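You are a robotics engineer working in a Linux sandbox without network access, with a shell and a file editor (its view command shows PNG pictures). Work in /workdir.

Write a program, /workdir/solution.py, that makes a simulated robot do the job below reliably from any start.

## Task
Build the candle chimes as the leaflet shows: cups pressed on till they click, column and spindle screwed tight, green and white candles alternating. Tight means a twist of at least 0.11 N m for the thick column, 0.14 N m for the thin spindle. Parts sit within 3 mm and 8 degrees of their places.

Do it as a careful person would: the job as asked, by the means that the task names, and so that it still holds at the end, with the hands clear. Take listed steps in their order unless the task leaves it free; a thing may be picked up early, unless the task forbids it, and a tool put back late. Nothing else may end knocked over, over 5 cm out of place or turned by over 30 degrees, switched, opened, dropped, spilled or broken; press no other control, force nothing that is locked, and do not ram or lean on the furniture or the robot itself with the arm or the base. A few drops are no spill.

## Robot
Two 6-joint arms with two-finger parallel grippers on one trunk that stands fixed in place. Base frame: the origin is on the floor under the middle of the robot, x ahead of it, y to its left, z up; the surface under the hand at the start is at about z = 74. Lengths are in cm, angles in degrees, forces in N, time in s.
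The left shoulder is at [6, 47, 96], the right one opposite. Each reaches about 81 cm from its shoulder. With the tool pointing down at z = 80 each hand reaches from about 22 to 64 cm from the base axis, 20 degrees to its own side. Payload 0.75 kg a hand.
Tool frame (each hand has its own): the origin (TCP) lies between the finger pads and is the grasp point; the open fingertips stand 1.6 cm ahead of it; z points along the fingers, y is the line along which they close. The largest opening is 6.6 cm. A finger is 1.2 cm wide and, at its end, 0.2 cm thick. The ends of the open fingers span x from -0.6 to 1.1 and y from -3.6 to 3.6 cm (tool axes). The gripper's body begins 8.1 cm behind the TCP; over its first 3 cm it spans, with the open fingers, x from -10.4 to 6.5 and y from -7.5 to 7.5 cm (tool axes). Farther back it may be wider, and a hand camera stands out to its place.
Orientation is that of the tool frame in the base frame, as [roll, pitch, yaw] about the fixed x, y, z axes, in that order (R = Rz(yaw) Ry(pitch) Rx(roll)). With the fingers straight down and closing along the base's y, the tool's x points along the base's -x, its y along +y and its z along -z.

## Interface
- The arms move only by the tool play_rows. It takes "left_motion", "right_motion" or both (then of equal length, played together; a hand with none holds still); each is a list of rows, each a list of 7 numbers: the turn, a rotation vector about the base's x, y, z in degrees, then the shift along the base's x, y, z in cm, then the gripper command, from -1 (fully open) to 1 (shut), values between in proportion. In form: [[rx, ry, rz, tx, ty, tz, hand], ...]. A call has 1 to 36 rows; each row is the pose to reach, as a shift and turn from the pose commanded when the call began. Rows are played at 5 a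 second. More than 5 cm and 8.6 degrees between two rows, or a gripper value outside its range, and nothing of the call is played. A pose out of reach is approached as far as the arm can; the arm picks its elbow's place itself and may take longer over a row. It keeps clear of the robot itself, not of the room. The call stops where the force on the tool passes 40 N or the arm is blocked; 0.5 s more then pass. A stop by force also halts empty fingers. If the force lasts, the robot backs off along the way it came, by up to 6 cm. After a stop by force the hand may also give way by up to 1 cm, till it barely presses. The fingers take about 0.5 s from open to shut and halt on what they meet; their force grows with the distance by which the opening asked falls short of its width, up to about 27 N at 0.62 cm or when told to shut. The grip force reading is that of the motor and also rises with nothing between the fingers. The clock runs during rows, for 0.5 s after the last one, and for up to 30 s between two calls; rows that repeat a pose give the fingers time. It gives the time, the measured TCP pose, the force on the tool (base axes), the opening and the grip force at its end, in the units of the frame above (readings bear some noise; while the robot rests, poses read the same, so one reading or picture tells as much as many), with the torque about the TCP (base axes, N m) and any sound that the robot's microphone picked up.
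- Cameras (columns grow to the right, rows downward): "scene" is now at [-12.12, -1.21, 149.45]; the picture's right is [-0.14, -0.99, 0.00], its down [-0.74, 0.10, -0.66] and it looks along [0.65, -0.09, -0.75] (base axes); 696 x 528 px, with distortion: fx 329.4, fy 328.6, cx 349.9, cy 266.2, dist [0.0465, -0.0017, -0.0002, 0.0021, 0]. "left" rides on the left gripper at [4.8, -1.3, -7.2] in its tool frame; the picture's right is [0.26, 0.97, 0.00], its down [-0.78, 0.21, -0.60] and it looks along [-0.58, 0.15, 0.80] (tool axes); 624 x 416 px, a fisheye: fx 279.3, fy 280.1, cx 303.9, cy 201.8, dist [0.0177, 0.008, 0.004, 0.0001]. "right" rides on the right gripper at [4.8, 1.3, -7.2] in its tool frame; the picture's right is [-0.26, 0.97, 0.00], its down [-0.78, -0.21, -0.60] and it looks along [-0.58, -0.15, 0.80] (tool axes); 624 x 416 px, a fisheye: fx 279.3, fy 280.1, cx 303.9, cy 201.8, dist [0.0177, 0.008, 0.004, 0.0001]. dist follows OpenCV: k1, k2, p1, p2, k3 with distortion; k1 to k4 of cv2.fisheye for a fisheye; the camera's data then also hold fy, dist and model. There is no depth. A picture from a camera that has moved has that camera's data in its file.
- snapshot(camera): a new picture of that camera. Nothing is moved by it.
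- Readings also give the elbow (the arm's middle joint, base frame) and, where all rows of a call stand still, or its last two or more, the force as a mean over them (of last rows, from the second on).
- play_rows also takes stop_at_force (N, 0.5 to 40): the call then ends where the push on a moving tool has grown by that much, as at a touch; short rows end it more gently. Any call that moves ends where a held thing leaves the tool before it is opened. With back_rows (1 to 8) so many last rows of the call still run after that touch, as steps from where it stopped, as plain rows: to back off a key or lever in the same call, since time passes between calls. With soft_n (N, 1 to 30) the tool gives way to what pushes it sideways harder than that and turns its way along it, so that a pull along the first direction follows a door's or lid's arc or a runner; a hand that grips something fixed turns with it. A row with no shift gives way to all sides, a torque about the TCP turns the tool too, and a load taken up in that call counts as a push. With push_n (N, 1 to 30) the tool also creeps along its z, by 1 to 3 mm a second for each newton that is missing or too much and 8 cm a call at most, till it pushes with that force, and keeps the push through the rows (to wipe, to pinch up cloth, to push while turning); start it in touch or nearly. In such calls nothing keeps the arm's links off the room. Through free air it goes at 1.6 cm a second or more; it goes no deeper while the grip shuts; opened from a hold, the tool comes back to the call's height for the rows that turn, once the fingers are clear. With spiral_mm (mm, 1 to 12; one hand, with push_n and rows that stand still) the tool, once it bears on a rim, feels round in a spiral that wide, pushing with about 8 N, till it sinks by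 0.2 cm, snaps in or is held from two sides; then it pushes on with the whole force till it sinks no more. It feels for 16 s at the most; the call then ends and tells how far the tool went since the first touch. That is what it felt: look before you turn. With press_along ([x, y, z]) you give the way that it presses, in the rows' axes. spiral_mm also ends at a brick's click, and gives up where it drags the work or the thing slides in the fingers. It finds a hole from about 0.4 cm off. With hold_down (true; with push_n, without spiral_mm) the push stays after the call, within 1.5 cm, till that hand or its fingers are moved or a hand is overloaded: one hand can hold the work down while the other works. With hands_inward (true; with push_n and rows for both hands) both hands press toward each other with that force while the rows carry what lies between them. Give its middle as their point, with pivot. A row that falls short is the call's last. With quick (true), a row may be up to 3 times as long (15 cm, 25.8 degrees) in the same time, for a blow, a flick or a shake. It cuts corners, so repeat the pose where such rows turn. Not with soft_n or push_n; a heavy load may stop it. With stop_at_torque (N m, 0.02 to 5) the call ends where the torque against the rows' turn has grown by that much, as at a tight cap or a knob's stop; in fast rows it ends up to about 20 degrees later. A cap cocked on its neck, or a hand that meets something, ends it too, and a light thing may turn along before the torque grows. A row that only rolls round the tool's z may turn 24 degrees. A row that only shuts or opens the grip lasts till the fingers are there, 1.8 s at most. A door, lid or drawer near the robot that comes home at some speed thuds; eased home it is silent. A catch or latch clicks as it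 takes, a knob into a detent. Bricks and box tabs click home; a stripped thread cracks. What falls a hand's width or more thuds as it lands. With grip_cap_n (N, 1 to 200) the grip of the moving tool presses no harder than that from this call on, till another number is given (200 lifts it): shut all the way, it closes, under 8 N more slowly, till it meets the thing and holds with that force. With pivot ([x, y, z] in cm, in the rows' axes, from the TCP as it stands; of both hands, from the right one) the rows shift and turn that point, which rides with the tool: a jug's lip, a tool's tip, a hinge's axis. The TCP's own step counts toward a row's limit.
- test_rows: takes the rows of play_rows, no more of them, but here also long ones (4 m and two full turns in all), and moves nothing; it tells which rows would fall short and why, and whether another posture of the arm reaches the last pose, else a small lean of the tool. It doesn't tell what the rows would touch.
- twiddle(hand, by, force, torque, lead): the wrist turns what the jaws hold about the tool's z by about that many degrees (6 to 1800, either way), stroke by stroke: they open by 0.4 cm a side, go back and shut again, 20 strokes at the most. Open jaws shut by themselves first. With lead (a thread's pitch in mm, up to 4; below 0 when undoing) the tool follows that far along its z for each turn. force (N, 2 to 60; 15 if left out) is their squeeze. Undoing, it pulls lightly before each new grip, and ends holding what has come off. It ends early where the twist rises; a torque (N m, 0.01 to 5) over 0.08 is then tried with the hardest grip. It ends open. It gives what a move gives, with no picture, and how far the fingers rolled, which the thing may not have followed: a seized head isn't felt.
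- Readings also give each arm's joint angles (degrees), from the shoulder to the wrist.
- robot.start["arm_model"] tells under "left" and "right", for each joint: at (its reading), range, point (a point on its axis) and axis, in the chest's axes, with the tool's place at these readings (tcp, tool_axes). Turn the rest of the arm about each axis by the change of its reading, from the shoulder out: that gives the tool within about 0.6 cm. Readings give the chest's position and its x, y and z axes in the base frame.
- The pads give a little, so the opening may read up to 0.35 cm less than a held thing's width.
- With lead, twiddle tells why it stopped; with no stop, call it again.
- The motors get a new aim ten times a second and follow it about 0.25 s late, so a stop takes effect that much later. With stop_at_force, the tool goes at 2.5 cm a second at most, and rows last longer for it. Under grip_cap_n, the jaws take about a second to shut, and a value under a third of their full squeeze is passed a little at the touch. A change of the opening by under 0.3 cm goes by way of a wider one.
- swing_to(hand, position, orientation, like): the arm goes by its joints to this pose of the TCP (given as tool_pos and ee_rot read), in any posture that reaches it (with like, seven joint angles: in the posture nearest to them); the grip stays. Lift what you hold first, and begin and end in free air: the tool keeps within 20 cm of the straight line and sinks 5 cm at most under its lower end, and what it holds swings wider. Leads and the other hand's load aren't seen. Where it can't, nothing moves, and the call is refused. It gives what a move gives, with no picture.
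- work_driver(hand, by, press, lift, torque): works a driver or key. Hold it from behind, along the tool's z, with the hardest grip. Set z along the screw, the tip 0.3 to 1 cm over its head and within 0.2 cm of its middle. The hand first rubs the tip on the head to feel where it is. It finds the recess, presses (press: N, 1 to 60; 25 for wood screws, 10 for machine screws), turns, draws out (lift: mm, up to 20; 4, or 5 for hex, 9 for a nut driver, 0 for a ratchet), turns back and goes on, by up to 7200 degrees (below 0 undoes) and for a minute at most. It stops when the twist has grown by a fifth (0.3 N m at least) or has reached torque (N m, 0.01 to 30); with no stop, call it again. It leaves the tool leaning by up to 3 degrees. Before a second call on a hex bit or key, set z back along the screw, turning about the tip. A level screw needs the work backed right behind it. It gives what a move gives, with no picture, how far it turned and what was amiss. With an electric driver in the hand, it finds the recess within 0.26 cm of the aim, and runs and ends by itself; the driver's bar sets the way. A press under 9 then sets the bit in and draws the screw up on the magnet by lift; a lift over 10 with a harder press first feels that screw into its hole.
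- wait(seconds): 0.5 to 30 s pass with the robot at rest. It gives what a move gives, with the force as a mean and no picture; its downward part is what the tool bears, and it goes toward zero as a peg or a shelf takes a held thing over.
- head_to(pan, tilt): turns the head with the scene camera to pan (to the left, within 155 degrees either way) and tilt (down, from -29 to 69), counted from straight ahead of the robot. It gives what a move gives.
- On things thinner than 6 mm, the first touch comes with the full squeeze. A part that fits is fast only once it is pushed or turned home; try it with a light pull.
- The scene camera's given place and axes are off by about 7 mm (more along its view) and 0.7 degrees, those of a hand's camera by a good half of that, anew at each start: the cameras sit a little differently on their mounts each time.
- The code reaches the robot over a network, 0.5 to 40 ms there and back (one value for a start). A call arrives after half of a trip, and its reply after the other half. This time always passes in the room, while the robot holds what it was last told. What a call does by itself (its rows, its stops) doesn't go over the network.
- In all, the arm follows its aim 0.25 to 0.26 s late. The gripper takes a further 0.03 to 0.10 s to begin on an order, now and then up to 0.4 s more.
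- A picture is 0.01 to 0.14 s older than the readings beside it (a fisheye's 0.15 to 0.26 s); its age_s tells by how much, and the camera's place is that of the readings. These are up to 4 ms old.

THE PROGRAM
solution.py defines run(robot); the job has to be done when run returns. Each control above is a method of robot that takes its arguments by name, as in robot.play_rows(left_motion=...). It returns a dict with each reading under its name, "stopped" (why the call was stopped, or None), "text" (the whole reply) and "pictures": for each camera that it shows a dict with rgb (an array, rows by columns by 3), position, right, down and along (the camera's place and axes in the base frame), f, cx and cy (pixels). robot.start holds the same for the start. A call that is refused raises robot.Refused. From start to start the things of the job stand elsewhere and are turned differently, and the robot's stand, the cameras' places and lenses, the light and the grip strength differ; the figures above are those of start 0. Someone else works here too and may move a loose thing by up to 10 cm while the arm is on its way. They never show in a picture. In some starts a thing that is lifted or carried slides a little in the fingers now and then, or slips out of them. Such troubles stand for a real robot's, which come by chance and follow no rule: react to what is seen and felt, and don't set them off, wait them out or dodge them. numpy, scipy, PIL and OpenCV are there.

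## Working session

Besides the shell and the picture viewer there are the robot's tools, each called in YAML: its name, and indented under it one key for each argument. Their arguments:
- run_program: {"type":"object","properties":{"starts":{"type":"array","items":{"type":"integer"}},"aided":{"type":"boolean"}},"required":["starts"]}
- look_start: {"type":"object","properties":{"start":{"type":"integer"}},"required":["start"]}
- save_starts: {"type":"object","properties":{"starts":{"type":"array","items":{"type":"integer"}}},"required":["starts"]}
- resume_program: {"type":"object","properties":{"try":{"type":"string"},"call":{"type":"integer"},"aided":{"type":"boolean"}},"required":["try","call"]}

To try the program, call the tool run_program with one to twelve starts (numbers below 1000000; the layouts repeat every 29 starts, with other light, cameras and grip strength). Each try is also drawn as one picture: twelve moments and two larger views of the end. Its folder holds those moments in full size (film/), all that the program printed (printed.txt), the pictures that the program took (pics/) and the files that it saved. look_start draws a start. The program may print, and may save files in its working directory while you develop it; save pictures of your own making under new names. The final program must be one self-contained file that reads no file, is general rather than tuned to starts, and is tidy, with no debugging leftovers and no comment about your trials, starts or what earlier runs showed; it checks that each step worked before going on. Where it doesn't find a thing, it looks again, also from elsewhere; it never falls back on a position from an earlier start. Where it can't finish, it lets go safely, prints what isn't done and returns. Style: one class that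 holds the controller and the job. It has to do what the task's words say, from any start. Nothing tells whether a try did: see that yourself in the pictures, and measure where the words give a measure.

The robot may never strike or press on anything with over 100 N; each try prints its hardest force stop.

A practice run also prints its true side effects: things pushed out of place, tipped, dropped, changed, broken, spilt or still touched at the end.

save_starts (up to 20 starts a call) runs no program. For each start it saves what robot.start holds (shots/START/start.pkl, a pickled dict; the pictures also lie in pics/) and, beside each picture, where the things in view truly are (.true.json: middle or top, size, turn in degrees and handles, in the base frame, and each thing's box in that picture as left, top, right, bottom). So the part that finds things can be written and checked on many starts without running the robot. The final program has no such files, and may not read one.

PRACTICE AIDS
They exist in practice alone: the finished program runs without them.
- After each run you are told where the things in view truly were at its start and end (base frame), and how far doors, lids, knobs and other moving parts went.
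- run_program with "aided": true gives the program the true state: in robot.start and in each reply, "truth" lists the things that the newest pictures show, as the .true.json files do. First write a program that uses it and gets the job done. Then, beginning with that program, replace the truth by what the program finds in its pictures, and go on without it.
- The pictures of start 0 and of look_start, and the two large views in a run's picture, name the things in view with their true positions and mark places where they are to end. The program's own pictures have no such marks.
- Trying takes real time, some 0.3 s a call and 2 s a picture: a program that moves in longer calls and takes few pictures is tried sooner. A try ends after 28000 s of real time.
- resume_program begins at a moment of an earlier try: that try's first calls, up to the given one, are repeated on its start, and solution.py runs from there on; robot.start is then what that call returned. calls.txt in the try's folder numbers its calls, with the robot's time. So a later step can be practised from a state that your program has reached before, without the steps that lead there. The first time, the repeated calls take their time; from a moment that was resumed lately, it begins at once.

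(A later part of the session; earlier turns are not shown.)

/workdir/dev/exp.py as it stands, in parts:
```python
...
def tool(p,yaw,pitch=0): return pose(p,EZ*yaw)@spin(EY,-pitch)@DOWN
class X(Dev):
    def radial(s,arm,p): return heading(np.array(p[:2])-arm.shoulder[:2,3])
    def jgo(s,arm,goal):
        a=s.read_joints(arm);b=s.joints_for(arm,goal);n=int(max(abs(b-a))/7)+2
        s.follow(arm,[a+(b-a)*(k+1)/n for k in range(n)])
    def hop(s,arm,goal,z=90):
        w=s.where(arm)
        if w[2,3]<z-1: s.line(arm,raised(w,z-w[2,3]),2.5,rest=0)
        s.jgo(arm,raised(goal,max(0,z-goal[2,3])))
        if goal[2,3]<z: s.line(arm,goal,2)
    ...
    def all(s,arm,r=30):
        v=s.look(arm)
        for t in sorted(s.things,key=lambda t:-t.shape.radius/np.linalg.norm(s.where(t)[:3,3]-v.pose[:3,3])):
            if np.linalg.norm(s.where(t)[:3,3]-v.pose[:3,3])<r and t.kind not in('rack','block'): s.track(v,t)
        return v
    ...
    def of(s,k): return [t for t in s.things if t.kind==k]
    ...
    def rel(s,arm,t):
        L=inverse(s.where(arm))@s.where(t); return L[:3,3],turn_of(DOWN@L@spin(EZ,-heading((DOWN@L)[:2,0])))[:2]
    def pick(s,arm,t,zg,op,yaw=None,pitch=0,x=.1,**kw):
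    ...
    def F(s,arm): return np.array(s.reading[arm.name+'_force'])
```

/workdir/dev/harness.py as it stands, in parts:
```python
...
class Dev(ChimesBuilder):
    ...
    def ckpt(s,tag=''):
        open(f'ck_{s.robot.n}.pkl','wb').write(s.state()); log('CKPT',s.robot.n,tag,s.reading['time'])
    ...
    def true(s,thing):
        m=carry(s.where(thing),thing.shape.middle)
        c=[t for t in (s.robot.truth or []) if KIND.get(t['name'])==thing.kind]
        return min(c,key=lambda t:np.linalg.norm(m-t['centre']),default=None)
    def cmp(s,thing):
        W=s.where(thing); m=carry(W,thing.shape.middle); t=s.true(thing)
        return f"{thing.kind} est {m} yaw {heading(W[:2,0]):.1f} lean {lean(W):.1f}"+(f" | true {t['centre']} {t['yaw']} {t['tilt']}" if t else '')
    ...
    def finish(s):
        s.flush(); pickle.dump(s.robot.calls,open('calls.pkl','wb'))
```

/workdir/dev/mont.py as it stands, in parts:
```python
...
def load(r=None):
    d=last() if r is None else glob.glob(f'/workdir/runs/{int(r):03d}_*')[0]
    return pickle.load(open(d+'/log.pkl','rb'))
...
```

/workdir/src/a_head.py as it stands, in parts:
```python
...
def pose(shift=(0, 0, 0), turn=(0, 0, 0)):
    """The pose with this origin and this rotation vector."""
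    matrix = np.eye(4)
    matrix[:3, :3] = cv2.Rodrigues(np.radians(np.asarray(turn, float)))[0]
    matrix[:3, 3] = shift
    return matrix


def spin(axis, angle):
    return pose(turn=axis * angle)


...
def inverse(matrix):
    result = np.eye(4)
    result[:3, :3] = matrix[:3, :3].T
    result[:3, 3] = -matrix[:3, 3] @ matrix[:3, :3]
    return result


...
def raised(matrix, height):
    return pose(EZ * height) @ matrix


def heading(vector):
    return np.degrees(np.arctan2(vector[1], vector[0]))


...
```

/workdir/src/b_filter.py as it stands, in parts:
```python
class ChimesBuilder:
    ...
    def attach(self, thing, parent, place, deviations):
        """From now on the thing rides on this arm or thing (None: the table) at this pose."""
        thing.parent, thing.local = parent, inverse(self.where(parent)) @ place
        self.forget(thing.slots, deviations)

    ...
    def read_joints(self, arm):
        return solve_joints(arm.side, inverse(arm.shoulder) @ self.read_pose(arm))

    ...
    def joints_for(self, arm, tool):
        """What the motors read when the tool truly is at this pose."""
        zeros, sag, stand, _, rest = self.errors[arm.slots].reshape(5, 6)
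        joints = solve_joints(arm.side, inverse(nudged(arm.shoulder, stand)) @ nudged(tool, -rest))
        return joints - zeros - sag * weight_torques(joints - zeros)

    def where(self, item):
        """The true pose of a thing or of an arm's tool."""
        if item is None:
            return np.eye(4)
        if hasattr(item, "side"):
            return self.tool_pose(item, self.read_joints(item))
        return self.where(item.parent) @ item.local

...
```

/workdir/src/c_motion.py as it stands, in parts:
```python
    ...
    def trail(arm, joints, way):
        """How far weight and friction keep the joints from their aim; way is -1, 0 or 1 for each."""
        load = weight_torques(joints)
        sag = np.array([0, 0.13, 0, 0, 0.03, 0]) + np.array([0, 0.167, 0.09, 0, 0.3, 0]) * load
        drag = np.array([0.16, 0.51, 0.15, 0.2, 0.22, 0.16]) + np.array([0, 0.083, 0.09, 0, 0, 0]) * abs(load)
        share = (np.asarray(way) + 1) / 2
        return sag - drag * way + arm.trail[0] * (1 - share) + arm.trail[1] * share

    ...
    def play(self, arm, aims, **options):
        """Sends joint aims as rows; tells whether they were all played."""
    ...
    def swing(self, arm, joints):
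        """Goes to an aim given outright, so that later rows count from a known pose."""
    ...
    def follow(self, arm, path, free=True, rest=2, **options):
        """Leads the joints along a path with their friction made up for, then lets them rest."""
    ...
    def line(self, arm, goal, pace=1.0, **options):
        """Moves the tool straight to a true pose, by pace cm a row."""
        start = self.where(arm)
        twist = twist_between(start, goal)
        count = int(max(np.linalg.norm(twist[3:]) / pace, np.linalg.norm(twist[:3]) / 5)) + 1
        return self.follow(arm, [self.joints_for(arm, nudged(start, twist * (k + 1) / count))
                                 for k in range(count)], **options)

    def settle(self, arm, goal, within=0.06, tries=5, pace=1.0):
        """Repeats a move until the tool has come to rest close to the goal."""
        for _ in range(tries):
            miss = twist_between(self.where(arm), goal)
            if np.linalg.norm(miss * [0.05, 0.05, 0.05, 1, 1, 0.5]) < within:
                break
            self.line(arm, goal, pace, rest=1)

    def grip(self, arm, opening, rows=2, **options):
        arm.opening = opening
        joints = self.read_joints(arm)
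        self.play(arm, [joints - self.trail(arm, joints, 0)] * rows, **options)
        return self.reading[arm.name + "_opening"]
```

```bash
cd /workdir && cat dev/harness.py dev/exp.py dev/mont.py
```

```text
import sys,pickle,time,os,copy
sys.path.insert(0,'/workdir/dev')
import main
from main import *
np.set_printoptions(precision=2,suppress=True,linewidth=200)
KIND={'chimes foot':'foot','candle cup':'cup','bell':'bell','thick column':'column','thin spindle':'spindle','green chime candle':'candle','white chime candle':'candle','clover striker':'striker','fan wheel':'wheel','bell bar':'bar'}
LOG=None
def log(*a):
    global LOG
    if LOG is None: LOG=open('log.txt','w')
    print(*a,file=LOG,flush=True)
class Spy:
    def __init__(s,r): s.r=r; s.start=r.start; s.Refused=r.Refused; s.n=0; s.truth=r.start.get('truth'); s.calls=[]; s.loud=True
    def __getattr__(s,k):
        def f(**kw):
            r=getattr(s.r,k)(**kw); s.n+=1; s.truth=r.get('truth')
            s.calls.append((s.n,k,kw,{a:b for a,b in r.items() if a not in('pictures',)}))
            e=[l for l in r['text'].split('\n') if not l.startswith(('time','left_','right_','chest','head','left joints','right joints','truth','taken'))]
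            if e:
                log(s.n,'  >>',e)
                if s.loud: print(s.n,'  >>',e)
            return r
        return f
class Dev(ChimesBuilder):
    def __init__(s,robot,ckpt=None):
        spy=Spy(robot); s.cur=None; os.makedirs('ov',exist_ok=True)
        if ckpt:
            d=pickle.load(open(ckpt,'rb')); spy.n=d.pop('n'); s.__dict__.update(d); s.robot=spy
            for t in s.things: t.shape=SHAPES[t.kind]
        else: super().__init__(spy)
    def state(s):
        d={k:v for k,v in s.__dict__.items() if k not in('robot','cur')}; d['n']=s.robot.n
        sh=[t.shape for t in s.things]
        for t in s.things: t.shape=None
        b=pickle.dumps(d)
        for t,x in zip(s.things,sh): t.shape=x
        return b
    def ckpt(s,tag=''):
        open(f'ck_{s.robot.n}.pkl','wb').write(s.state()); log('CKPT',s.robot.n,tag,s.reading['time'])
    def flush(s):
        if s.cur is not None: cv2.imwrite(f'ov/{s.cur.n:04d}.jpg',s.cur.ov[::-1,::-1,::-1] if s.cur.arm else s.cur.ov[...,::-1],[1,92])
        s.cur=None
    def view_of(s,picture,arm):
        s.flush(); v=super().view_of(picture,arm); v.n=s.robot.n; v.ov=cv2.resize(v.rgb,None,fx=2,fy=2,interpolation=cv2.INTER_CUBIC); s.cur=v
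        cov=s.covariance; s.covariance=np.float32(cov)
        pickle.dump((s.state(),dict(picture,rgb=cv2.imencode('.png',picture['rgb'])[1]),arm and arm.name,s.robot.truth),open(f'ov/{v.n:04d}.pkl','wb')); s.covariance=cov
        return v
    def true(s,thing):
        m=carry(s.where(thing),thing.shape.middle)
        c=[t for t in (s.robot.truth or []) if KIND.get(t['name'])==thing.kind]
        return min(c,key=lambda t:np.linalg.norm(m-t['centre']),default=None)
    def cmp(s,thing):
        W=s.where(thing); m=carry(W,thing.shape.middle); t=s.true(thing)
        return f"{thing.kind} est {m} yaw {heading(W[:2,0]):.1f} lean {lean(W):.1f}"+(f" | true {t['centre']} {t['yaw']} {t['tilt']}" if t else '')
    def measure(s,view,item,solid,place,others,*a,**k):
        t0=time.process_time(); f=super().measure(view,item,solid,place,others,*a,**k)
        if f:
            for u in project(view,carry(s.where(item) if hasattr(item,'kind') and f.good else place if f.good else f.pose,f.edges.points)): cv2.circle(view.ov,(int(u[0]*2+1),int(u[1]*2+1)),1,(0,0,255) if f.good else (255,0,0),-1)
            log(view.n,'  fit','ok ' if f.good else 'BAD','sc %.2f sur %.1f vis %.2f t %.2f'%(f.score,f.surprise,f.edges.share,time.process_time()-t0),f.twist,s.cmp(item) if hasattr(item,'kind') else 'finger')
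        return f
    def finish(s):
        s.flush(); pickle.dump(s.robot.calls,open('calls.pkl','wb'))
from harness import *
DOWN=spin(EY,180)
def tool(p,yaw,pitch=0): return pose(p,EZ*yaw)@spin(EY,-pitch)@DOWN
class X(Dev):
    def radial(s,arm,p): return heading(np.array(p[:2])-arm.shoulder[:2,3])
    def jgo(s,arm,goal):
        a=s.read_joints(arm);b=s.joints_for(arm,goal);n=int(max(abs(b-a))/7)+2
        s.follow(arm,[a+(b-a)*(k+1)/n for k in range(n)])
    def hop(s,arm,goal,z=90):
        w=s.where(arm)
        if w[2,3]<z-1: s.line(arm,raised(w,z-w[2,3]),2.5,rest=0)
        s.jgo(arm,raised(goal,max(0,z-goal[2,3])))
        if goal[2,3]<z: s.line(arm,goal,2)
    def park(s,arm): s.hop(arm,tool([32,-47*arm.side,98],0))
    def all(s,arm,r=30):
        v=s.look(arm)
        for t in sorted(s.things,key=lambda t:-t.shape.radius/np.linalg.norm(s.where(t)[:3,3]-v.pose[:3,3])):
            if np.linalg.norm(s.where(t)[:3,3]-v.pose[:3,3])<r and t.kind not in('rack','block'): s.track(v,t)
        return v
    def seed(s,extra=()):
        rng=np.random.default_rng(0)
        for t in list(s.robot.truth)+list(extra):
            k=KIND[t['name']]; s.new_thing(k,pose(np.r_[t['centre'][:2]+rng.normal(0,.2,2),t['foot_top_z'][0]],EZ*t['yaw']),[0,0,2*(k in('foot','bar','wheel','striker')),.2,.2,0.01],t['name'][:5])
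        for k,n in (('candle','rack'),('striker','block')):
            m=[t.local for t in s.things if t.kind==k]; p=m[0].copy(); p[:3,3]=np.r_[np.mean(m,0)[:2,3],74]; s.new_thing(n,p,[0,0,1,.2,.2,0])
    def of(s,k): return [t for t in s.things if t.kind==k]
    def calib(s,arm):
        f=s.where(s.of('foot')[0])[:3,3]; a=s.radial(arm,f)
        for d,z,yaw,pitch in [(10,92,0,0),(10,88,60,0),(10,88,-60,10)]:
            s.jgo(arm,tool(f*[1,1,0]+carry(spin(EZ,a),np.array([-d,0,z])),a+yaw,pitch)); v=s.all(arm,45)
            if not yaw: s.track_fingers(v)
    def rel(s,arm,t):
        L=inverse(s.where(arm))@s.where(t); return L[:3,3],turn_of(DOWN@L@spin(EZ,-heading((DOWN@L)[:2,0])))[:2]
    def pick(s,arm,t,zg,op,yaw=None,pitch=0,x=.1,**kw):
        def G():
            p=s.where(t)[:3,3]; return tool(p+EZ*zg,s.radial(arm,p) if yaw is None else yaw,pitch)@pose(-EX*x)
        arm.opening=op
        s.hop(arm,raised(G(),t.shape.middle[2]*2-zg+4)); s.all(arm,25)
        s.settle(arm,raised(G(),1),.1); s.settle(arm,G(),.08,pace=.4)
        print('miss',twist_between(s.where(arm),G()))
        w=s.grip(arm,0,3,**kw); L=inverse(s.where(arm))@s.where(t); print('width',w,s.reading[arm.name+'_grip_force'],s.rel(arm,t)); L[1,3]=0
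        s.attach(t,arm,s.where(arm)@L,[1.5,2,2*(t.kind in('bar','wheel','striker','foot')),.15,.08,.15])
        s.line(arm,raised(s.where(arm),3),1); v=s.all(arm,20); print('held',s.rel(arm,t),s.cmp(t),s.reading[arm.name+'_opening'])
    def F(s,arm): return np.array(s.reading[arm.name+'_force'])
import pickle,sys,glob,numpy as np,cv2
def last(): return sorted(glob.glob('/workdir/runs/*'))[-1]
def load(r=None):
    d=last() if r is None else glob.glob(f'/workdir/runs/{int(r):03d}_*')[0]
    return pickle.load(open(d+'/log.pkl','rb'))
def mont(ims,cols,out='/workdir/m.png',tags=None):
    h=max(i.shape[0] for i in ims);w=max(i.shape[1] for i in ims);rows=-(-len(ims)//cols)
    M=np.zeros((rows*h,cols*w,3),np.uint8)
    for k,i in enumerate(ims):
        i=np.ascontiguousarray(i)
        if i.ndim==2: i=cv2.cvtColor(i,cv2.COLOR_GRAY2RGB)
        if tags: cv2.putText(i,str(tags[k]),(3,14),0,.45,(255,0,255),1)
        M[k//cols*h:k//cols*h+i.shape[0],k%cols*w:k%cols*w+i.shape[1]]=i
    cv2.imwrite(out,M[...,::-1])
def crop(im,c,w,h,s,flip=True):
    A=np.array([[1/s,0,c[0]-w/2],[0,1/s,c[1]-h/2]])
    o=cv2.warpAffine(im,A,(int(w*s),int(h*s)),flags=cv2.INTER_CUBIC|cv2.WARP_INVERSE_MAP)
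    return o[::-1,::-1].copy() if flip else o
```

```bash
cd /workdir && ls runs/009_start18 runs/009_start18/* | head -80; cat runs/009_start18/calls.txt; ls shots/18 shots/18/pics
```

```text
runs/009_start18/calls.pkl
runs/009_start18/calls.txt
runs/009_start18/ck_16.pkl
runs/009_start18/ck_30.pkl
runs/009_start18/film.png
runs/009_start18/log.txt
runs/009_start18/printed.txt
runs/009_start18/solution.py

runs/009_start18:
calls.pkl
calls.txt
ck_16.pkl
ck_30.pkl
film
film.png
log.txt
ov
pics
printed.txt
solution.py

runs/009_start18/film:
00_0s.png
01_6s.png
02_6s.png
03_15s.png
04_23s.png
05_32s.png
06_32s.png
07_39s.png
08_44s.png
09_50s.png
10_50s.png
11_50s.png

runs/009_start18/ov:
0004.jpg
0004.pkl
0006.jpg
0006.pkl
0008.jpg
0008.pkl
0012.jpg
0012.pkl
0014.jpg
0014.pkl
0016.jpg
0016.pkl
0020.jpg
0020.pkl
0030.jpg
0030.pkl

runs/009_start18/pics:
000_left.json
000_left.png
000_right.json
000_right.png
000_scene.json
000_scene.png
005_right.json
005_right.png
007_right.json
007_right.png
010_right.json
010_right.png
015_left.json
015_left.png
017_left.json
017_left.png
020_left.json
020_left.png
025_left.json
025_left.png
037_left.json
037_left.png
1 1.8 s swing_to
2 3.5 s swing_to
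3 6.4 s play_rows
4 6.4 s snapshot
5 9.7 s play_rows
6 9.7 s snapshot
7 14.9 s play_rows
8 14.9 s snapshot
9 15.9 s play_rows
10 19.3 s play_rows
11 23.2 s play_rows
12 23.2 s snapshot
13 26.6 s play_rows
14 26.6 s snapshot
15 31.8 s play_rows
16 31.8 s snapshot
17 33.3 s play_rows
18 36.4 s play_rows
19 38.6 s play_rows
20 38.6 s snapshot
21 40.2 s play_rows
22 41.4 s play_rows
23 42.5 s play_rows
24 43.6 s play_rows
25 44.7 s play_rows
26 46.2 s play_rows
27 47.4 s play_rows
28 48.5 s play_rows
29 50.4 s play_rows
30 50.4 s snapshot
shots/18:
pics
start.pkl

shots/18/pics:
000_left.json
000_left.png
000_left.true.json
000_right.json
000_right.png
000_right.true.json
000_scene.json
000_scene.png
000_scene.true.json
```

View /workdir/start0/pics/000_scene.png

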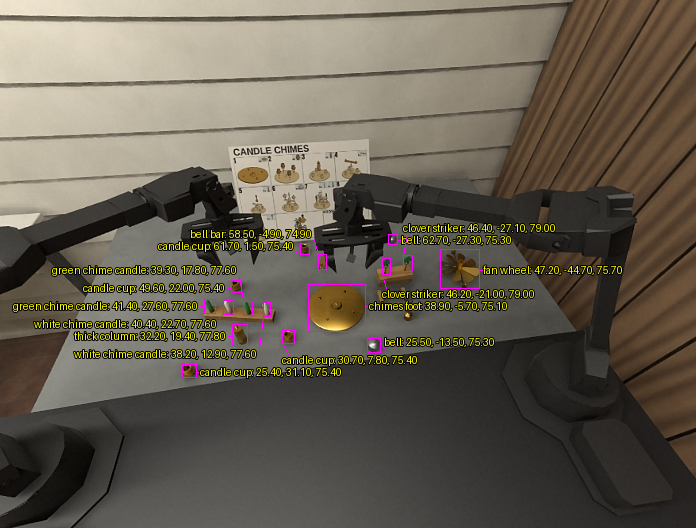

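```bash
cd /workdir && cat >> dev/exp.py <<'EOF'
    def over(s,arm,t,T,yaw=None):
        """tool pose that puts thing t at T; yaw free if yaw given"""
        G=T@inverse(t.local)
        if yaw is not None:
            d=yaw-heading(-G[:2,0]); G=T@spin(EZ,d)@inverse(t.local)
        return G
    def peg(s,k): return s.where(s.of('foot')[0])@spin(EZ,45+90*k)@pose((PEG_RADIUS,0,.78))
    def off(s,t,T): return (inverse(T)@s.where(t))[:3,3]
    def tr(s,t):
        q=s.true(t); return q and (q['centre'],q['yaw'],q['tilt'])
    def say(s,tag,arm,t,T): print(s.robot.n,tag,'d',s.where(t)[:3,3]-T[:3,3],'F',s.F(arm),'T',s.reading[arm.name+'_ft_torque'],'op',s.reading[arm.name+'_opening'],s.tr(t),'t',s.reading['time'])
EOF
cat > solution.py <<'EOF'
import sys; sys.path.insert(0,'/workdir/dev')
from exp import *
def run(robot):
    s=X(robot,'/workdir/runs/009_start18/ck_30.pkl')
    try:
        L,R=s.arms; foot=s.of('foot')[0]; cup=s.of('cup')[2]
        T=lambda:s.peg(2); yaw=s.radial(L,T()[:3,3]); print(T()[:3,3])
        G=lambda h:raised(s.over(L,cup,T(),yaw),h)
        s.hop(L,G(3.5)); s.all(L,25); s.say('hover',L,cup,T())
        s.settle(L,G(1.2),.08); s.all(L,25); s.say('hover',L,cup,T())
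        s.settle(L,G(1.0),.06); s.say('hover',L,cup,T()); s.ckpt()
        s.line(L,G(0),.2,free=False); s.say('down',L,cup,T())
        for d in (.5,1,1.5,2,2.5,3):
            s.line(L,G(-d),.3,free=False); s.say(f'down {d}',L,cup,T())
            if 'click' in s.reading['text']: break
        s.all(L,25); print(s.rel(L,cup))
        s.grip(L,4.2); s.say('open',L,cup,T()); s.attach(cup,foot,T(),[1,1,0,.1,.1,.3])
        s.line(L,raised(s.where(L),4),1); s.all(L,25); print(s.cmp(cup),s.off(cup,T()))
    finally: s.finish()
EOF
```

```text
(no output)
```

resume_program:
  try: "009_start18"
  call: 30
  aided: true

```text
start 18: the program ran to its end; ended at 83 s after 22 calls; force stops 2, the hardest at 52 N; side effects: none; picture: runs/010_start18/film.png
truly, at the start (base frame, cm): chimes foot middle [33.2, -5.0, 75.1], turned -56.0 degrees; green chime candle middle [41.4, 27.7, 77.6], turned -112.0 degrees; white chime candle middle [39.5, 23.0, 77.6], turned -112.0 degrees; green chime candle middle [37.6, 18.4, 77.6], turned -112.0 degrees; white chime candle middle [35.8, 13.8, 77.6], turned -112.0 degrees; bell bar middle [35.3, -34.7, 76.0], turned 148.0 degrees; bell middle [26.1, -31.4, 75.3], turned -82.0 degrees; bell middle [23.3, -46.2, 75.3], turned -164.0 degrees; fan wheel middle [42.5, -55.1, 75.7], turned 84.0 degrees; clover striker middle [49.0, -16.8, 79.0], turned -84.0 degrees; clover striker middle [49.6, -22.8, 79.0], turned -84.0 degrees; candle cup middle [52.5, 26.7, 75.4], turned -18.0 degrees; candle cup middle [50.8, 39.7, 75.4], turned 127.0 degrees; candle cup middle [29.4, 11.6, 75.4], turned 151.0 degrees; candle cup middle [21.3, 12.1, 75.4], turned 22.0 degrees; thick column middle [56.4, 17.0, 77.8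], turned -156.0 degrees
truly, at the end (base frame, cm): chimes foot middle [33.2, -5.0, 75.1], turned -56.0 degrees; green chime candle middle [37.6, 18.4, 77.6], turned -112.0 degrees; white chime candle middle [35.8, 13.8, 77.6], turned -112.0 degrees; bell bar middle [35.3, -34.7, 76.0], turned 148.0 degrees; bell middle [26.1, -31.4, 75.3], turned -82.0 degrees; bell middle [23.3, -46.2, 75.3], turned -164.0 degrees; fan wheel middle [42.5, -55.1, 75.7], turned 84.0 degrees; clover striker middle [49.0, -16.8, 79.0], turned -84.0 degrees; clover striker middle [49.6, -22.8, 79.0], turned -84.0 degrees; candle cup middle [52.5, 26.7, 75.4], turned -18.0 degrees; candle cup middle [28.1, -4.0, 76.2], turned 138.0 degrees; candle cup middle [21.3, 12.1, 75.4], turned 22.0 degrees; thick column middle [56.4, 17.0, 77.8], turned -156.0 degrees; thin spindle middle [38.8, -26.4, 78.3], turned 30.0 degrees; striker block middle [49.2, -19.8, 75.7], turned -84.0 degrees; candle block middle [38.6, 20.7, 74.9], turned -112.0 degrees
[28.05 -3.87 74.78]
34 hover d [0.01 0.19 3.32] F [ 2.1 -2.8  4.4] T [0.29, 0.06, 0.0] op 1.93 ([28.1, -3.8, 79.5], 139.0, 1) t 56.6
40 hover d [-0.04 -0.04  1.3 ] F [-8.1 17.9  1.1] T [-0.27, -0.05, -0.01] op 1.93 ([28.1, -4.0, 77.5], 139.0, 0) t 62.7
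41 hover d [0.02 0.04 0.96] F [ 0.5 -3.4  3.5] T [0.31, 0.02, 0.03] op 1.93 ([28.2, -3.9, 77.2], 139.0, 0) t 64.0
42 down d [-0.05 -0.02  0.08] F [-5.4 11.2  5.8] T [0.24, 0.17, -0.01] op 1.93 ([28.1, -4.0, 76.3], 139.0, 0) t 66.1
43   >> ['heard: snap']
43 down 0.5 d [-0.09 -0.03 -0.02] F [-0.7  1.7 12.9] T [0.22, -0.03, 0.01] op 1.93 ([28.1, -4.0, 76.2], 139.0, 0) t 67.6
44 down 1 d [-0.09 -0.04 -0.02] F [-7.5 11.6 15.6] T [0.33, 0.09, 0.05] op 1.93 ([28.1, -4.0, 76.2], 139.0, 0) t 69.6
45 down 1.5 d [ 0.01 -0.17 -0.19] F [-8.8 18.  19.9] T [0.28, 0.19, 0.08] op 1.93 ([28.1, -4.0, 76.2], 138.0, 0) t 71.7
46 down 2 d [ 0.   -0.18 -0.19] F [-7.7 17.3 24.5] T [0.57, 0.35, 0.07] op 1.93 ([28.1, -4.0, 76.2], 138.0, 0) t 74.2
47   >> ['stops so far: 1, the hardest at 40 N', 'stopped in row 10 (left hand): the force on the tool passed its limit at 40 N (the readings are from after the stop); the commanded pose is now the measured one']
47 down 2.5 d [ 0.02 -0.17 -0.19] F [ 3.  -6.4  2.9] T [-0.12, -0.19, -0.02] op 1.93 ([28.1, -4.0, 76.2], 138.0, 0) t 76.5
48   >> ['stops so far: 2, the hardest at 52 N', 'stopped in row 12 (left hand): the force on the tool passed its limit at 52 N (the readings are from after the stop); the commanded pose is now the measured one']
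48 down 3 d [ 0.02 -0.18 -0.19] F [ 0.4 -1.9  1.2] T [-0.16, -0.15, -0.01] op 1.93 ([28.1, -4.0, 76.2], 138.0, 0) t 79.3
(array([0.15, 0.03, 2.94]), array([-0.65, -0.08]))
50   >> ['stops so far: 2, the hardest at 52 N']
50 open d [-0.02 -0.13 -0.12] F [-3.4  7.7  0.2] T [-0.18, -0.15, 0.03] op 4.23 ([28.1, -4.0, 76.2], 138.0, 0) t 80.6
51   >> ['stops so far: 2, the hardest at 52 N']
cup est [28.01 -3.88 76.18] yaw 168.7 lean 0.7 | true [28.1, -4.0, 76.2] 138.0 0 [0.02 0.01 0.  ]
```

```bash
cd /workdir && python -c "
import pickle
c=pickle.load(open('runs/010_start18/calls.pkl','rb'))
for n,k,kw,r in c:
    if n in(43,47): print({a:b for a,b in r.items() if a not in('truth',)}); print(r['truth'][:1])
"
cat > solution.py <<'EOF'
import sys; sys.path.insert(0,'/workdir/dev')
from exp import *
def run(robot):
    s=X(robot,'/workdir/runs/009_start18/ck_16.pkl')
    try:
        L,R=s.arms; foot=s.of('foot')[0]; c=s.of('column')[0]
        s.pick(L,c,4.5,4.2)
        T=lambda:raised(s.where(foot),1.38); yaw=s.radial(L,T()[:3,3]); print(T()[:3,3])
        G=lambda h:raised(s.over(L,c,T(),yaw),h)
        s.hop(L,G(3.5)); s.all(L,25); s.say('hover',L,c,T()); print(s.read_joints(L))
        s.settle(L,G(1.2),.08); s.all(L,25); s.say('hover',L,c,T())
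        s.settle(L,G(1.1),.06); s.say('hover',L,c,T()); s.ckpt()
        for d in (.7,.4,.1,-.2):
            s.line(L,G(d),.2,free=False); s.say(f'down {d}',L,c,T()); s.ckpt()
        s.all(L,25); print(s.rel(L,c))
    finally: s.finish()
EOF
```

```text
{'stopped': None, 'text': "time: 67.6\nleft_tool_pos: [27.99, -4.54, 78.13]\nleft_ee_rot: [179.6, 0.4, 113.2]\nleft_force: [-0.7, 1.7, 12.9]\nleft_mean force: [-1.91, 2.5, 11.84]\nleft_ft_torque: [0.22, -0.03, 0.01]\nleft_opening: 1.93\nleft_grip_force: 20.9\nleft_joint angles: [67.0, 54.3, 0.0, 56.3, -0.4, 69.0, 0.3]\nleft_elbow: [16.9, 21.4, 108.67]\nright_tool_pos: [31.43, -47.46, 97.99]\nright_ee_rot: [-177.4, 0.0, -176.3]\nright_force: [1.9, -0.3, -0.8]\nright_mean force: [2.31, 0.27, -0.86]\nright_ft_torque: [-0.01, -0.02, -0.01]\nright_opening: 6.6\nright_grip_force: 0.0\nright_joint angles: [1.0, -17.6, 0.0, 123.9, -2.7, 73.6, -1.9]\nright_elbow: [2.58, -47.09, 126.4]\nleft joints allow a turn about the tool's z of: [170.0, -170.0]\nchest position: [-0.03, 0.01, 96.0]\nchest axes: [[1.0, 0.0, 0.0002], [0.0, 1.0, -0.0001], [-0.0002, 0.0001, 1.0]]\nhead pan, tilt: [-1.1, 48.5]\nheard: snap", 'time': 67.6, 'left_tool_pos': [27.99, -4.54, 78.13], 'left_ee_rot': [179.6, 0.4, 113.2], 'left_force': [-0.7, 1.7, 12.9], 'left_mean force': [-1.91, 2.5, 11.84], 'left_ft_torque': [0.22, -0.03, 0.01], 'left_opening': 1.93, 'left_grip_force': 20.9, 'left_joint angles': [67.0, 54.3, 0.0, 56.3, -0.4, 69.0, 0.3], 'left_elbow': [16.9, 21.4, 108.67], 'right_tool_pos': [31.43, -47.46, 97.99], 'right_ee_rot': [-177.4, 0.0, -176.3], 'right_force': [1.9, -0.3, -0.8], 'right_mean force': [2.31, 0.27, -0.86], 'right_ft_torque': [-0.01, -0.02, -0.01], 'right_opening': 6.6, 'right_grip_force': 0.0, 'right_joint angles': [1.0, -17.6, 0.0,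 123.9, -2.7, 73.6, -1.9], 'right_elbow': [2.58, -47.09, 126.4], "left joints allow a turn about the tool's z of": [170.0, -170.0], 'chest position': [-0.03, 0.01, 96.0], 'chest axes': [[1.0, 0.0, 0.0002], [0.0, 1.0, -0.0001], [-0.0002, 0.0001, 1.0]], 'head pan, tilt': [-1.1, 48.5], 'heard': 'snap'}
[{'name': 'chimes foot', 'centre': [33.2, -5.0, 75.1], 'size': [16.0, 16.0, 2.2], 'yaw': -56.0, 'tilt': 0, 'foot_top_z': [74.0, 76.2]}]
{'stopped': 'stopped in row 10 (left hand): the force on the tool passed its limit at 40 N (the readings are from after the stop); the commanded pose is now the measured one', 'text': "time: 76.5\nleft_tool_pos: [28.1, -4.66, 77.96]\nleft_ee_rot: [179.7, 0.6, 113.2]\nleft_force: [3.0, -6.4, 2.9]\nleft_ft_torque: [-0.12, -0.19, -0.02]\nleft_opening: 1.93\nleft_grip_force: 21.5\nleft_joint angles: [67.0, 54.6, 0.0, 56.1, -0.4, 68.8, 0.3]\nleft_elbow: [16.9, 21.29, 108.5]\nright_tool_pos: [31.46, -47.46, 98.01]\nright_ee_rot: [-177.4, 0.1, -176.3]\nright_force: [0.8, 0.6, 2.8]\nright_ft_torque: [-0.03, 0.38, -0.04]\nright_opening: 6.6\nright_grip_force: 0.1\nright_joint angles: [1.0, -17.7, 0.0, 124.0, -2.7, 73.5, -2.0]\nright_elbow: [2.58, -47.09, 126.4]\nleft joints allow a turn about the tool's z of: [170.0, -170.0]\nchest position: [-0.02, 0.01, 96.0]\nchest axes: [[1.0, 0.0, 0.0001], [0.0, 1.0, -0.0001], [-0.0001, 0.0001, 1.0]]\nhead pan, tilt: [-1.1, 48.5]\nstops so far: 1, the hardest at 40 N\nstopped in row 10 (left hand): the force on the tool passed its limit at 40 N (the readings are from after the stop); the commanded pose is now the measured one", 'time': 76.5, 'left_tool_pos': [28.1, -4.66, 77.96], 'left_ee_rot': [179.7, 0.6, 113.2], 'left_force': [3.0, -6.4, 2.9], 'left_ft_torque': [-0.12, -0.19, -0.02], 'left_opening': 1.93, 'left_grip_force':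 21.5, 'left_joint angles': [67.0, 54.6, 0.0, 56.1, -0.4, 68.8, 0.3], 'left_elbow': [16.9, 21.29, 108.5], 'right_tool_pos': [31.46, -47.46, 98.01], 'right_ee_rot': [-177.4, 0.1, -176.3], 'right_force': [0.8, 0.6, 2.8], 'right_ft_torque': [-0.03, 0.38, -0.04], 'right_opening': 6.6, 'right_grip_force': 0.1, 'right_joint angles': [1.0, -17.7, 0.0, 124.0, -2.7, 73.5, -2.0], 'right_elbow': [2.58, -47.09, 126.4], "left joints allow a turn about the tool's z of": [170.0, -170.0], 'chest position': [-0.02, 0.01, 96.0], 'chest axes': [[1.0, 0.0, 0.0001], [0.0, 1.0, -0.0001], [-0.0001, 0.0001, 1.0]], 'head pan, tilt': [-1.1, 48.5], 'stops so far': '1, the hardest at 40 N', 'stopped in row 10 (left hand)': 'the force on the tool passed its limit at 40 N (the readings are from after the stop); the commanded pose is now the measured one'}
[{'name': 'chimes foot', 'centre': [33.2, -5.0, 75.1], 'size': [16.0, 16.0, 2.2], 'yaw': -56.0, 'tilt': 0, 'foot_top_z': [74.0, 76.2]}]
```

resume_program:
  try: "009_start18"
  call: 16
  aided: true

```text
start 18: the program ran to its end; ended at 76 s after 34 calls; force stops 0; side effects: chime column is still touched; picture: runs/011_start18/film.png
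truly, at the start (base frame, cm): chimes foot middle [33.2, -5.0, 75.1], turned -56.0 degrees; green chime candle middle [41.4, 27.7, 77.6], turned -112.0 degrees; white chime candle middle [39.5, 23.0, 77.6], turned -112.0 degrees; green chime candle middle [37.6, 18.4, 77.6], turned -112.0 degrees; white chime candle middle [35.8, 13.8, 77.6], turned -112.0 degrees; bell bar middle [35.3, -34.7, 76.0], turned 148.0 degrees; bell middle [26.1, -31.4, 75.3], turned -82.0 degrees; bell middle [23.3, -46.2, 75.3], turned -164.0 degrees; fan wheel middle [42.5, -55.1, 75.7], turned 84.0 degrees; clover striker middle [49.0, -16.8, 79.0], turned -84.0 degrees; clover striker middle [49.6, -22.8, 79.0], turned -84.0 degrees; candle cup middle [52.5, 26.7, 75.4], turned -18.0 degrees; candle cup middle [50.8, 39.7, 75.4], turned 127.0 degrees; candle cup middle [29.4, 11.6, 75.4], turned 151.0 degrees; candle cup middle [21.3, 12.1, 75.4], turned 22.0 degrees; thick column middle [56.4, 17.0, 77.8], turned -156.0 degrees
truly, at the end (base frame, cm): chimes foot middle [33.2, -4.9, 75.1], turned -56.0 degrees; green chime candle middle [37.6, 18.4, 77.6], turned -112.0 degrees; white chime candle middle [35.8, 13.8, 77.6], turned -112.0 degrees; bell bar middle [35.3, -34.7, 76.0], turned 148.0 degrees; bell middle [26.1, -31.4, 75.3], turned -82.0 degrees; bell middle [23.3, -46.2, 75.3], turned -164.0 degrees; fan wheel middle [42.5, -55.1, 75.7], turned 84.0 degrees; clover striker middle [49.0, -16.8, 79.0], turned -84.0 degrees; clover striker middle [49.6, -22.8, 79.0], turned -84.0 degrees; candle cup middle [52.5, 26.7, 75.4], turned -18.0 degrees; candle cup middle [29.4, 11.6, 75.4], turned 151.0 degrees; candle cup middle [21.3, 12.1, 75.4], turned 22.0 degrees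; thick column middle [33.3, -5.1, 79.5], turned 170.0 degrees; thin spindle middle [38.8, -26.4, 78.3], turned 30.0 degrees; striker block middle [49.2, -19.8, 75.7], turned -84.0 degrees; candle block middle [38.6, 20.7, 74.9], turned -112.0 degrees
miss [-0.11 -0.25 -0.06  0.07 -0.08  0.09]
width 2.09 21.2 (array([-0.03,  0.  ,  4.69]), array([ 0.03, -0.37]))
held (array([-0.01,  0.05,  4.42]), array([-0.12, -0.17])) column est [56.27 17.19 80.5 ] yaw -155.9 lean 0.8 | true [56.3, 17.1, 80.5] -157.0 1 2.09
[33.15 -4.91 75.38]
34 hover d [-0.1   0.5   2.36] F [ 1.7 -3.1  0.5] T [0.25, 0.04, -0.04] op 2.09 ([33.2, -4.6, 81.5], 172.0, 1) t 58.4
[62.44 60.48 35.52 -0.1  84.79 -0.05]
40 hover d [ 0.01 -0.06  0.98] F [ 11.7 -24.7  -5.3] T [-0.11, 0.03, 0.01] op 2.09 ([33.2, -5.0, 80.2], 172.0, 0) t 64.3
45 hover d [-0.03  0.14  0.91] F [-2.3  3.3 -1.4] T [-0.01, -0.07, 0.02] op 2.09 ([33.2, -4.9, 80.1], 171.0, 1) t 70.0
46 down 0.7 d [-0.07  0.12  0.48] F [-3.1  7.9  2.2] T [0.21, 0.09, -0.03] op 2.09 ([33.2, -4.9, 79.7], 171.0, 1) t 71.5
47 down 0.4 d [-0.06  0.1   0.32] F [-13.9  25.    0.1] T [-0.3, -0.14, -0.06] op 2.09 ([33.2, -4.9, 79.5], 171.0, 0) t 72.9
48 down 0.1 d [-0.02  0.07  0.46] F [-0.3  0.8 -3.7] T [0.05, -0.08, -0.03] op 2.09 ([33.2, -5.0, 79.7], 171.0, 0) t 74.4
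49 down -0.2 d [ 0.06 -0.1   0.31] F [-0.2  1.4 12. ] T [0.37, 0.23, 0.03] op 2.09 ([33.3, -5.1, 79.5], 170.0, 2) t 76.3
(array([-0.01,  0.05,  4.42]), array([-0.17, -0.14]))
```

```bash
cd /workdir && cat > solution.py <<'EOF'
import sys; sys.path.insert(0,'/workdir/dev')
from exp import *
def run(robot):
    s=X(robot)
    try:
        L,R=s.arms
        for a in s.arms: s.swing(a,s.joints_for(a,tool([32,-47*a.side,98],0)))
        a=L
        def st(tag): q=s.read_joints(a); print(tag,'q',q,'lag',q-a.aim,'res',q-a.aim-s.trail(a,q,0),'w',(s.trail(a,q,-1)-s.trail(a,q,1))/2)
        for r in (58.3,40):
            p=np.array([6+r*np.cos(-1.1),47+r*np.sin(-1.1),0])
            for pace,ease in ((2,0),(2,1),(.5,1)):
                s.jgo(a,tool(p+EZ*94,-63,15*(r>55)))
                for z0,z1 in ((94,87),(87,94)):
                    n=int(7/pace)+1+ease*2; u=np.arange(1,n+1)/n
                    if ease: u=(1-np.cos(np.pi*u))/2
                    s.follow(a,[s.joints_for(a,tool(p+EZ*(z0+(z1-z0)*k),-63,15*(r>55))) for k in u],free=False); st(f'r {r} pace {pace} ease {ease} to {z1}')
                    s.play(a,[a.aim]*5); st('    later')
            for d in (1,-1):
                for k in range(3): s.play(a,[a.aim+d*np.array([.3,1,.4,.3,.3,.3])]*2)
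                q0=s.read_joints(a)
                for k in range(10):
                    s.play(a,[a.aim+d*.06]*2); q=s.read_joints(a); print('  step',d,q-q0,'lag',q-a.aim); q0=q
    finally: s.finish()
EOF
```

```text
(no output)
```

run_program:
  starts: [18]
  aided: true

```text
start 18: the program ran to its end; ended at 117 s after 84 calls; force stops 0; side effects: none; picture: runs/012_start18/film.png
truly, at the start (base frame, cm): chimes foot middle [33.2, -5.0, 75.1], turned -56.0 degrees; green chime candle middle [41.4, 27.7, 77.6], turned -112.0 degrees; white chime candle middle [39.5, 23.0, 77.6], turned -112.0 degrees; green chime candle middle [37.6, 18.4, 77.6], turned -112.0 degrees; white chime candle middle [35.8, 13.8, 77.6], turned -112.0 degrees; bell bar middle [35.3, -34.7, 76.0], turned 148.0 degrees; bell middle [26.1, -31.4, 75.3], turned -82.0 degrees; bell middle [23.3, -46.2, 75.3], turned -164.0 degrees; fan wheel middle [42.5, -55.1, 75.7], turned 84.0 degrees; clover striker middle [49.0, -16.8, 79.0], turned -84.0 degrees; clover striker middle [49.6, -22.8, 79.0], turned -84.0 degrees; candle cup middle [52.5, 26.7, 75.4], turned -18.0 degrees; candle cup middle [50.8, 39.7, 75.4], turned 127.0 degrees; candle cup middle [29.4, 11.6, 75.4], turned 151.0 degrees; candle cup middle [21.3, 12.1, 75.4], turned 22.0 degrees; thick column middle [56.4, 17.0, 77.8], turned -156.0 degrees
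truly, at the end (base frame, cm): chimes foot middle [33.2, -5.0, 75.1], turned -56.0 degrees; green chime candle middle [41.4, 27.7, 77.6], turned -112.0 degrees; white chime candle middle [39.5, 23.0, 77.6], turned -112.0 degrees; green chime candle middle [37.6, 18.4, 77.6], turned -112.0 degrees; white chime candle middle [35.8, 13.8, 77.6], turned -112.0 degrees; bell bar middle [35.3, -34.7, 76.0], turned 148.0 degrees; bell middle [26.1, -31.4, 75.3], turned -82.0 degrees; bell middle [23.3, -46.2, 75.3], turned -164.0 degrees; fan wheel middle [42.5, -55.1, 75.7], turned 84.0 degrees; clover striker middle [49.0, -16.8, 79.0], turned -84.0 degrees; clover striker middle [49.6, -22.8, 79.0], turned -84.0 degrees; candle cup middle [52.5, 26.7, 75.4], turned -18.0 degrees; candle cup middle [50.8, 39.7, 75.4], turned 127.0 degrees; candle cup middle [29.4, 11.6, 75.4], turned 151.0 degrees; candle cup middle [21.3, 12.1, 75.4], turned 22.0 degrees; thick column middle [56.4, 17.0, 77.8], turned -156.0 degrees
0.2  0.28 0.16]
r 40 pace 0.5 ease 1 to 87 q [ 63.03  17.08 104.82   0.12  57.9   -0.24] lag [ 0.03  0.04 -0.01  0.12  0.31 -0.25] res [ 0.01 -1.09 -0.28  0.12  0.22 -0.25] w [0.14 0.94 0.29 0.2  0.28 0.16]
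    later q [ 63.01  17.12 104.86   0.12  57.93  -0.25] lag [ 0.02  0.07  0.03  0.12  0.34 -0.26] res [ 0.   -1.06 -0.24  0.12  0.25 -0.26] w [0.14 0.94 0.29 0.2  0.28 0.16]
r 40 pace 0.5 ease 1 to 94 q [62.88 11.84 98.23 -0.11 70.43 -0.19] lag [-0.12  2.36  0.39 -0.11  0.19 -0.2 ] res [-0.14  1.27  0.09 -0.11  0.1  -0.2 ] w [0.14 0.92 0.32 0.2  0.28 0.16]
    later q [62.89 11.78 98.22 -0.11 70.4  -0.17] lag [-0.11  2.3   0.37 -0.11  0.17 -0.19] res [-0.12  1.2   0.07 -0.11  0.08 -0.19] w [0.14 0.92 0.32 0.2  0.28 0.16]
  step 1 [ 0.13 -0.01  0.12 -0.1  -0.01  0.16] lag [ 0.09  0.12  0.18 -0.27 -0.46 -0.05]
  step 1 [-0.03  0.09 -0.02  0.43  0.22 -0.07] lag [ 0.    0.16  0.11  0.11 -0.3  -0.18]
  step 1 [ 0.01  0.07 -0.01  0.    0.04  0.01] lag [-0.05  0.16  0.04  0.05 -0.32 -0.24]
  step 1 [-0.04  0.01  0.22  0.    0.07 -0.04] lag [-0.15  0.12  0.19 -0.01 -0.31 -0.34]
  step 1 [ 0.01 -0.05  0.11  0.   -0.06  0.01] lag [-0.2   0.01  0.24 -0.07 -0.43 -0.39]
  step 1 [0.02 0.11 0.   0.33 0.18 0.01] lag [-0.25  0.06  0.19  0.2  -0.31 -0.44]
  step 1 [ 0.02  0.05 -0.01  0.    0.06  0.02] lag [-0.29  0.05  0.12  0.15 -0.31 -0.48]
  step 1 [ 0.21  0.2   0.06 -0.18  0.24  0.27] lag [-0.14  0.2   0.11 -0.1  -0.14 -0.27]
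  step 1 [ 0.01 -0.01  0.05  0.   -0.05  0.01] lag [-0.19  0.13  0.11 -0.16 -0.24 -0.32]
  step 1 [0.12 0.04 0.12 0.01 0.04 0.02] lag [-0.13  0.11  0.17 -0.21 -0.26 -0.37]
  step -1 [-0.06 -0.05 -0.18 -0.01  0.03 -0.06] lag [ 0.05  1.98  1.    0.12 -0.06 -0.08]
  step -1 [-0.01 -0.03 -0.05 -0.   -0.03 -0.01] lag [ 0.11  2.01  1.01  0.18 -0.03 -0.03]
  step -1 [-0.26  0.01 -0.44 -0.01  0.12 -0.06] lag [-0.1   2.09  0.64  0.23  0.15 -0.03]
  step -1 [-0.   -0.03 -0.2  -0.11  0.14  0.04] lag [-0.04  2.11  0.49  0.19  0.35  0.06]
  step -1 [-0.03 -0.05 -0.01 -0.   -0.04 -0.03] lag [-0.01  2.13  0.54  0.25  0.37  0.09]
  step -1 [-0.01 -0.02 -0.06 -0.11 -0.12  0.03] lag [0.04 2.17 0.54 0.2  0.31 0.18]
  step -1 [-0.04  0.02 -0.11 -0.    0.09 -0.14] lag [0.06 2.25 0.48 0.25 0.46 0.1 ]
  step -1 [-0.11 -0.27 -0.06 -0.12 -0.37 -0.38] lag [ 0.01  2.04  0.49  0.2   0.15 -0.22]
  step -1 [-0.09 -0.08  0.01 -0.   -0.03 -0.19] lag [-0.02  2.03  0.55  0.26  0.18 -0.34]
  step -1 [-0.19 -0.05  0.07 -0.11 -0.12 -0.05] lag [-0.15  2.03  0.69  0.21  0.12 -0.34]
```

```bash
cd /workdir && head -44 runs/012_start18/printed.txt | cut -c1-170 | sed 's/ w \[.*//'
```

```text
r 58.3 pace 2 ease 0 to 87 q [63.12 41.48 64.45 -0.   58.96  0.02] lag [ 0.12  0.5  -0.32  0.    0.41 -0.  ] res [ 0.1  -1.09 -0.58  0.    0.26 -0.  ]
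    later q [63.08 41.43 64.72  0.01 58.75 -0.03] lag [ 0.08  0.44 -0.06  0.01  0.2  -0.05] res [ 0.06 -1.14 -0.32  0.01  0.05 -0.05]
r 58.3 pace 2 ease 0 to 94 q [62.83 38.4  56.5  -0.01 70.6   0.04] lag [-0.17  2.89  0.51 -0.01  0.4   0.02] res [-0.18  1.32  0.24 -0.01  0.25  0.02]
    later q [62.84 38.32 56.48 -0.01 70.6   0.04] lag [-0.16  2.81  0.48 -0.01  0.4   0.02] res [-0.18  1.24  0.21 -0.01  0.26  0.02]
r 58.3 pace 2 ease 1 to 87 q [63.   41.36 64.95  0.03 58.39 -0.11] lag [ 0.    0.38  0.17  0.04 -0.17 -0.13] res [-0.01 -1.2  -0.09  0.04 -0.31 -0.13]
    later q [62.99 41.37 65.06  0.03 58.37 -0.12] lag [-0.01  0.39  0.28  0.04 -0.18 -0.15] res [-0.03 -1.2   0.02  0.04 -0.33 -0.15]
r 58.3 pace 2 ease 1 to 94 q [62.96 38.33 57.   -0.2  69.98  0.03] lag [-0.04  2.82  1.   -0.2  -0.22  0.02] res [-0.05  1.25  0.73 -0.2  -0.37  0.02]
    later q [62.99 38.34 56.82 -0.21 70.04  0.06] lag [-0.01  2.82  0.83 -0.2  -0.16  0.04] res [-0.03  1.26  0.56 -0.2  -0.31  0.04]
r 58.3 pace 0.5 ease 1 to 87 q [63.04 41.52 64.86 -0.07 58.73 -0.12] lag [ 0.04  0.53  0.08 -0.06  0.18 -0.14] res [ 0.02 -1.05 -0.18 -0.06  0.03 -0.14]
    later q [63.04 41.57 64.84 -0.07 58.79 -0.12] lag [ 0.04  0.58  0.06 -0.06  0.24 -0.14] res [ 0.02 -1.   -0.2  -0.06  0.09 -0.14]
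r 58.3 pace 0.5 ease 1 to 94 q [62.94 38.44 56.68 -0.01 70.18  0.04] lag [-0.06  2.93  0.68 -0.01 -0.02  0.02] res [-0.08  1.36  0.41 -0.01 -0.17  0.02]
    later q [62.96 38.43 56.58 -0.02 70.19  0.06] lag [-0.04  2.92  0.58 -0.01 -0.01  0.04] res [-0.06  1.35  0.31 -0.01 -0.16  0.04]
  step 1 [ 0.03  0.    0.22 -0.   -0.02  0.03] lag [-0.17  0.25  0.38 -0.06 -0.14 -0.11]
  step 1 [ 0.02  0.11  0.03  0.13  0.06 -0.12] lag [-0.22  0.3   0.36  0.   -0.14 -0.29]
  step 1 [ 0.06  0.03 -0.01  0.09 -0.02  0.03] lag [-0.21  0.27  0.28  0.04 -0.22 -0.32]
  step 1 [ 0.09  0.16  0.09 -0.    0.65  0.11] lag [-0.18  0.37  0.31 -0.03  0.37 -0.27]
  step 1 [ 0.09  0.15 -0.11 -0.02  0.06  0.1 ] lag [-0.15  0.46  0.14 -0.11  0.37 -0.24]
  step 1 [ 0.19  0.01  0.18 -0.04 -0.29  0.2 ] lag [-0.02  0.4   0.26 -0.21  0.02 -0.1 ]
  step 1 [ 0.   -0.01  0.06  0.11  0.05 -0.03] lag [-0.08  0.33  0.26 -0.16  0.01 -0.19]
  step 1 [-0.    0.1  -0.11  0.    0.11  0.  ] lag [-0.14  0.37  0.09 -0.22  0.06 -0.25]
  step 1 [ 0.    0.09  0.13  0.11 -0.13 -0.04] lag [-0.2   0.4   0.16 -0.17 -0.12 -0.35]
  step 1 [ 0.14  0.02  0.02 -0.03  0.05  0.15] lag [-0.12  0.37  0.13 -0.25 -0.13 -0.26]
  step -1 [-0.14 -0.34 -0.04  0.02 -0.32 -0.15] lag [0.17 2.84 0.35 0.19 0.08 0.09]
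  step -1 [-0.09  0.01 -0.11  0.02  0.1  -0.09] lag [0.14 2.91 0.29 0.28 0.24 0.05]
  step -1 [-0.04 -0.04 -0.01 -0.2  -0.05  0.02] lag [0.15 2.93 0.34 0.13 0.26 0.13]
  step -1 [-0.02 -0.02 -0.17 -0.1  -0.01  0.01] lag [0.19 2.97 0.23 0.09 0.31 0.21]
  step -1 [-0.07 -0.07 -0.03 -0.19  0.   -0.01] lag [ 0.18  2.96  0.26 -0.04  0.37  0.26]
  step -1 [-0.09 -0.03 -0.36  0.02 -0.01 -0.09] lag [ 0.15  2.99 -0.04  0.03  0.42  0.23]
  step -1 [-0.04 -0.09  0.14 -0.2  -0.34  0.02] lag [ 0.17  2.96  0.16 -0.11  0.14  0.31]
  step -1 [-0.11  0.04 -0.16  0.03  0.12 -0.12] lag [ 0.12  3.05  0.06 -0.02  0.32  0.25]
  step -1 [-0.04 -0.13 -0.08 -0.28  0.01 -0.04] lag [ 0.14  2.99  0.03 -0.24  0.4   0.27]
  step -1 [ 0.   -0.09  0.13 -0.   -0.13  0.  ] lag [ 0.2   2.95  0.22 -0.18  0.32  0.33]
r 40 pace 2 ease 0 to 87 q [ 62.8   16.98 104.98   0.12  57.54  -0.37] lag [-0.2  -0.07  0.16  0.12 -0.05 -0.38] res [-0.22 -1.2  -0.11  0.12 -0.14 -0.38]
    later q [ 62.79  17.03 105.01   0.12  57.56  -0.38] lag [-0.21 -0.01  0.19  0.12 -0.03 -0.39] res [-0.22 -1.14 -0.08  0.12 -0.12 -0.39]
r 40 pace 2 ease 0 to 94 q [62.84 11.65 98.67 -0.   70.28 -0.25] lag [-0.15  2.17  0.82 -0.    0.05 -0.27] res [-0.17  1.08  0.53 -0.   -0.04 -0.27]
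    later q [62.86 11.6  98.56 -0.   70.34 -0.24] lag [-0.14  2.12  0.71 -0.    0.11 -0.25] res [-0.16  1.03  0.41 -0.    0.02 -0.25]
r 40 pace 2 ease 1 to 87 q [ 63.01  16.83 105.03   0.12  57.64  -0.26] lag [ 0.01 -0.21  0.21  0.12  0.05 -0.27] res [-0.01 -1.34 -0.06  0.12 -0.05 -0.27]
    later q [ 63.    16.88 105.05   0.12  57.67  -0.26] lag [ 0.   -0.17  0.23  0.12  0.08 -0.28] res [-0.01 -1.29 -0.04  0.12 -0.01 -0.28]
r 40 pace 2 ease 1 to 94 q [62.99 11.67 98.46 -0.   69.97 -0.21] lag [-0.01  2.19  0.61 -0.   -0.26 -0.23] res [-0.03  1.09  0.32 -0.   -0.35 -0.23]
    later q [63.02 11.6  98.41  0.   69.99 -0.18] lag [ 0.02  2.12  0.57  0.   -0.25 -0.19] res [ 0.01  1.03  0.27  0.   -0.34 -0.19]
r 40 pace 0.5 ease 1 to 87 q [ 63.03  17.08 104.82   0.12  57.9   -0.24] lag [ 0.03  0.04 -0.01  0.12  0.31 -0.25] res [ 0.01 -1.09 -0.28  0.12  0.22 -0.25]
    later q [ 63.01  17.12 104.86   0.12  57.93  -0.25] lag [ 0.02  0.07  0.03  0.12  0.34 -0.26] res [ 0.   -1.06 -0.24  0.12  0.25 -0.26]
r 40 pace 0.5 ease 1 to 94 q [62.88 11.84 98.23 -0.11 70.43 -0.19] lag [-0.12  2.36  0.39 -0.11  0.19 -0.2 ] res [-0.14  1.27  0.09 -0.11  0.1  -0.2 ]
    later q [62.89 11.78 98.22 -0.11 70.4  -0.17] lag [-0.11  2.3   0.37 -0.11  0.17 -0.19] res [-0.12  1.2   0.07 -0.11  0.08 -0.19]
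```

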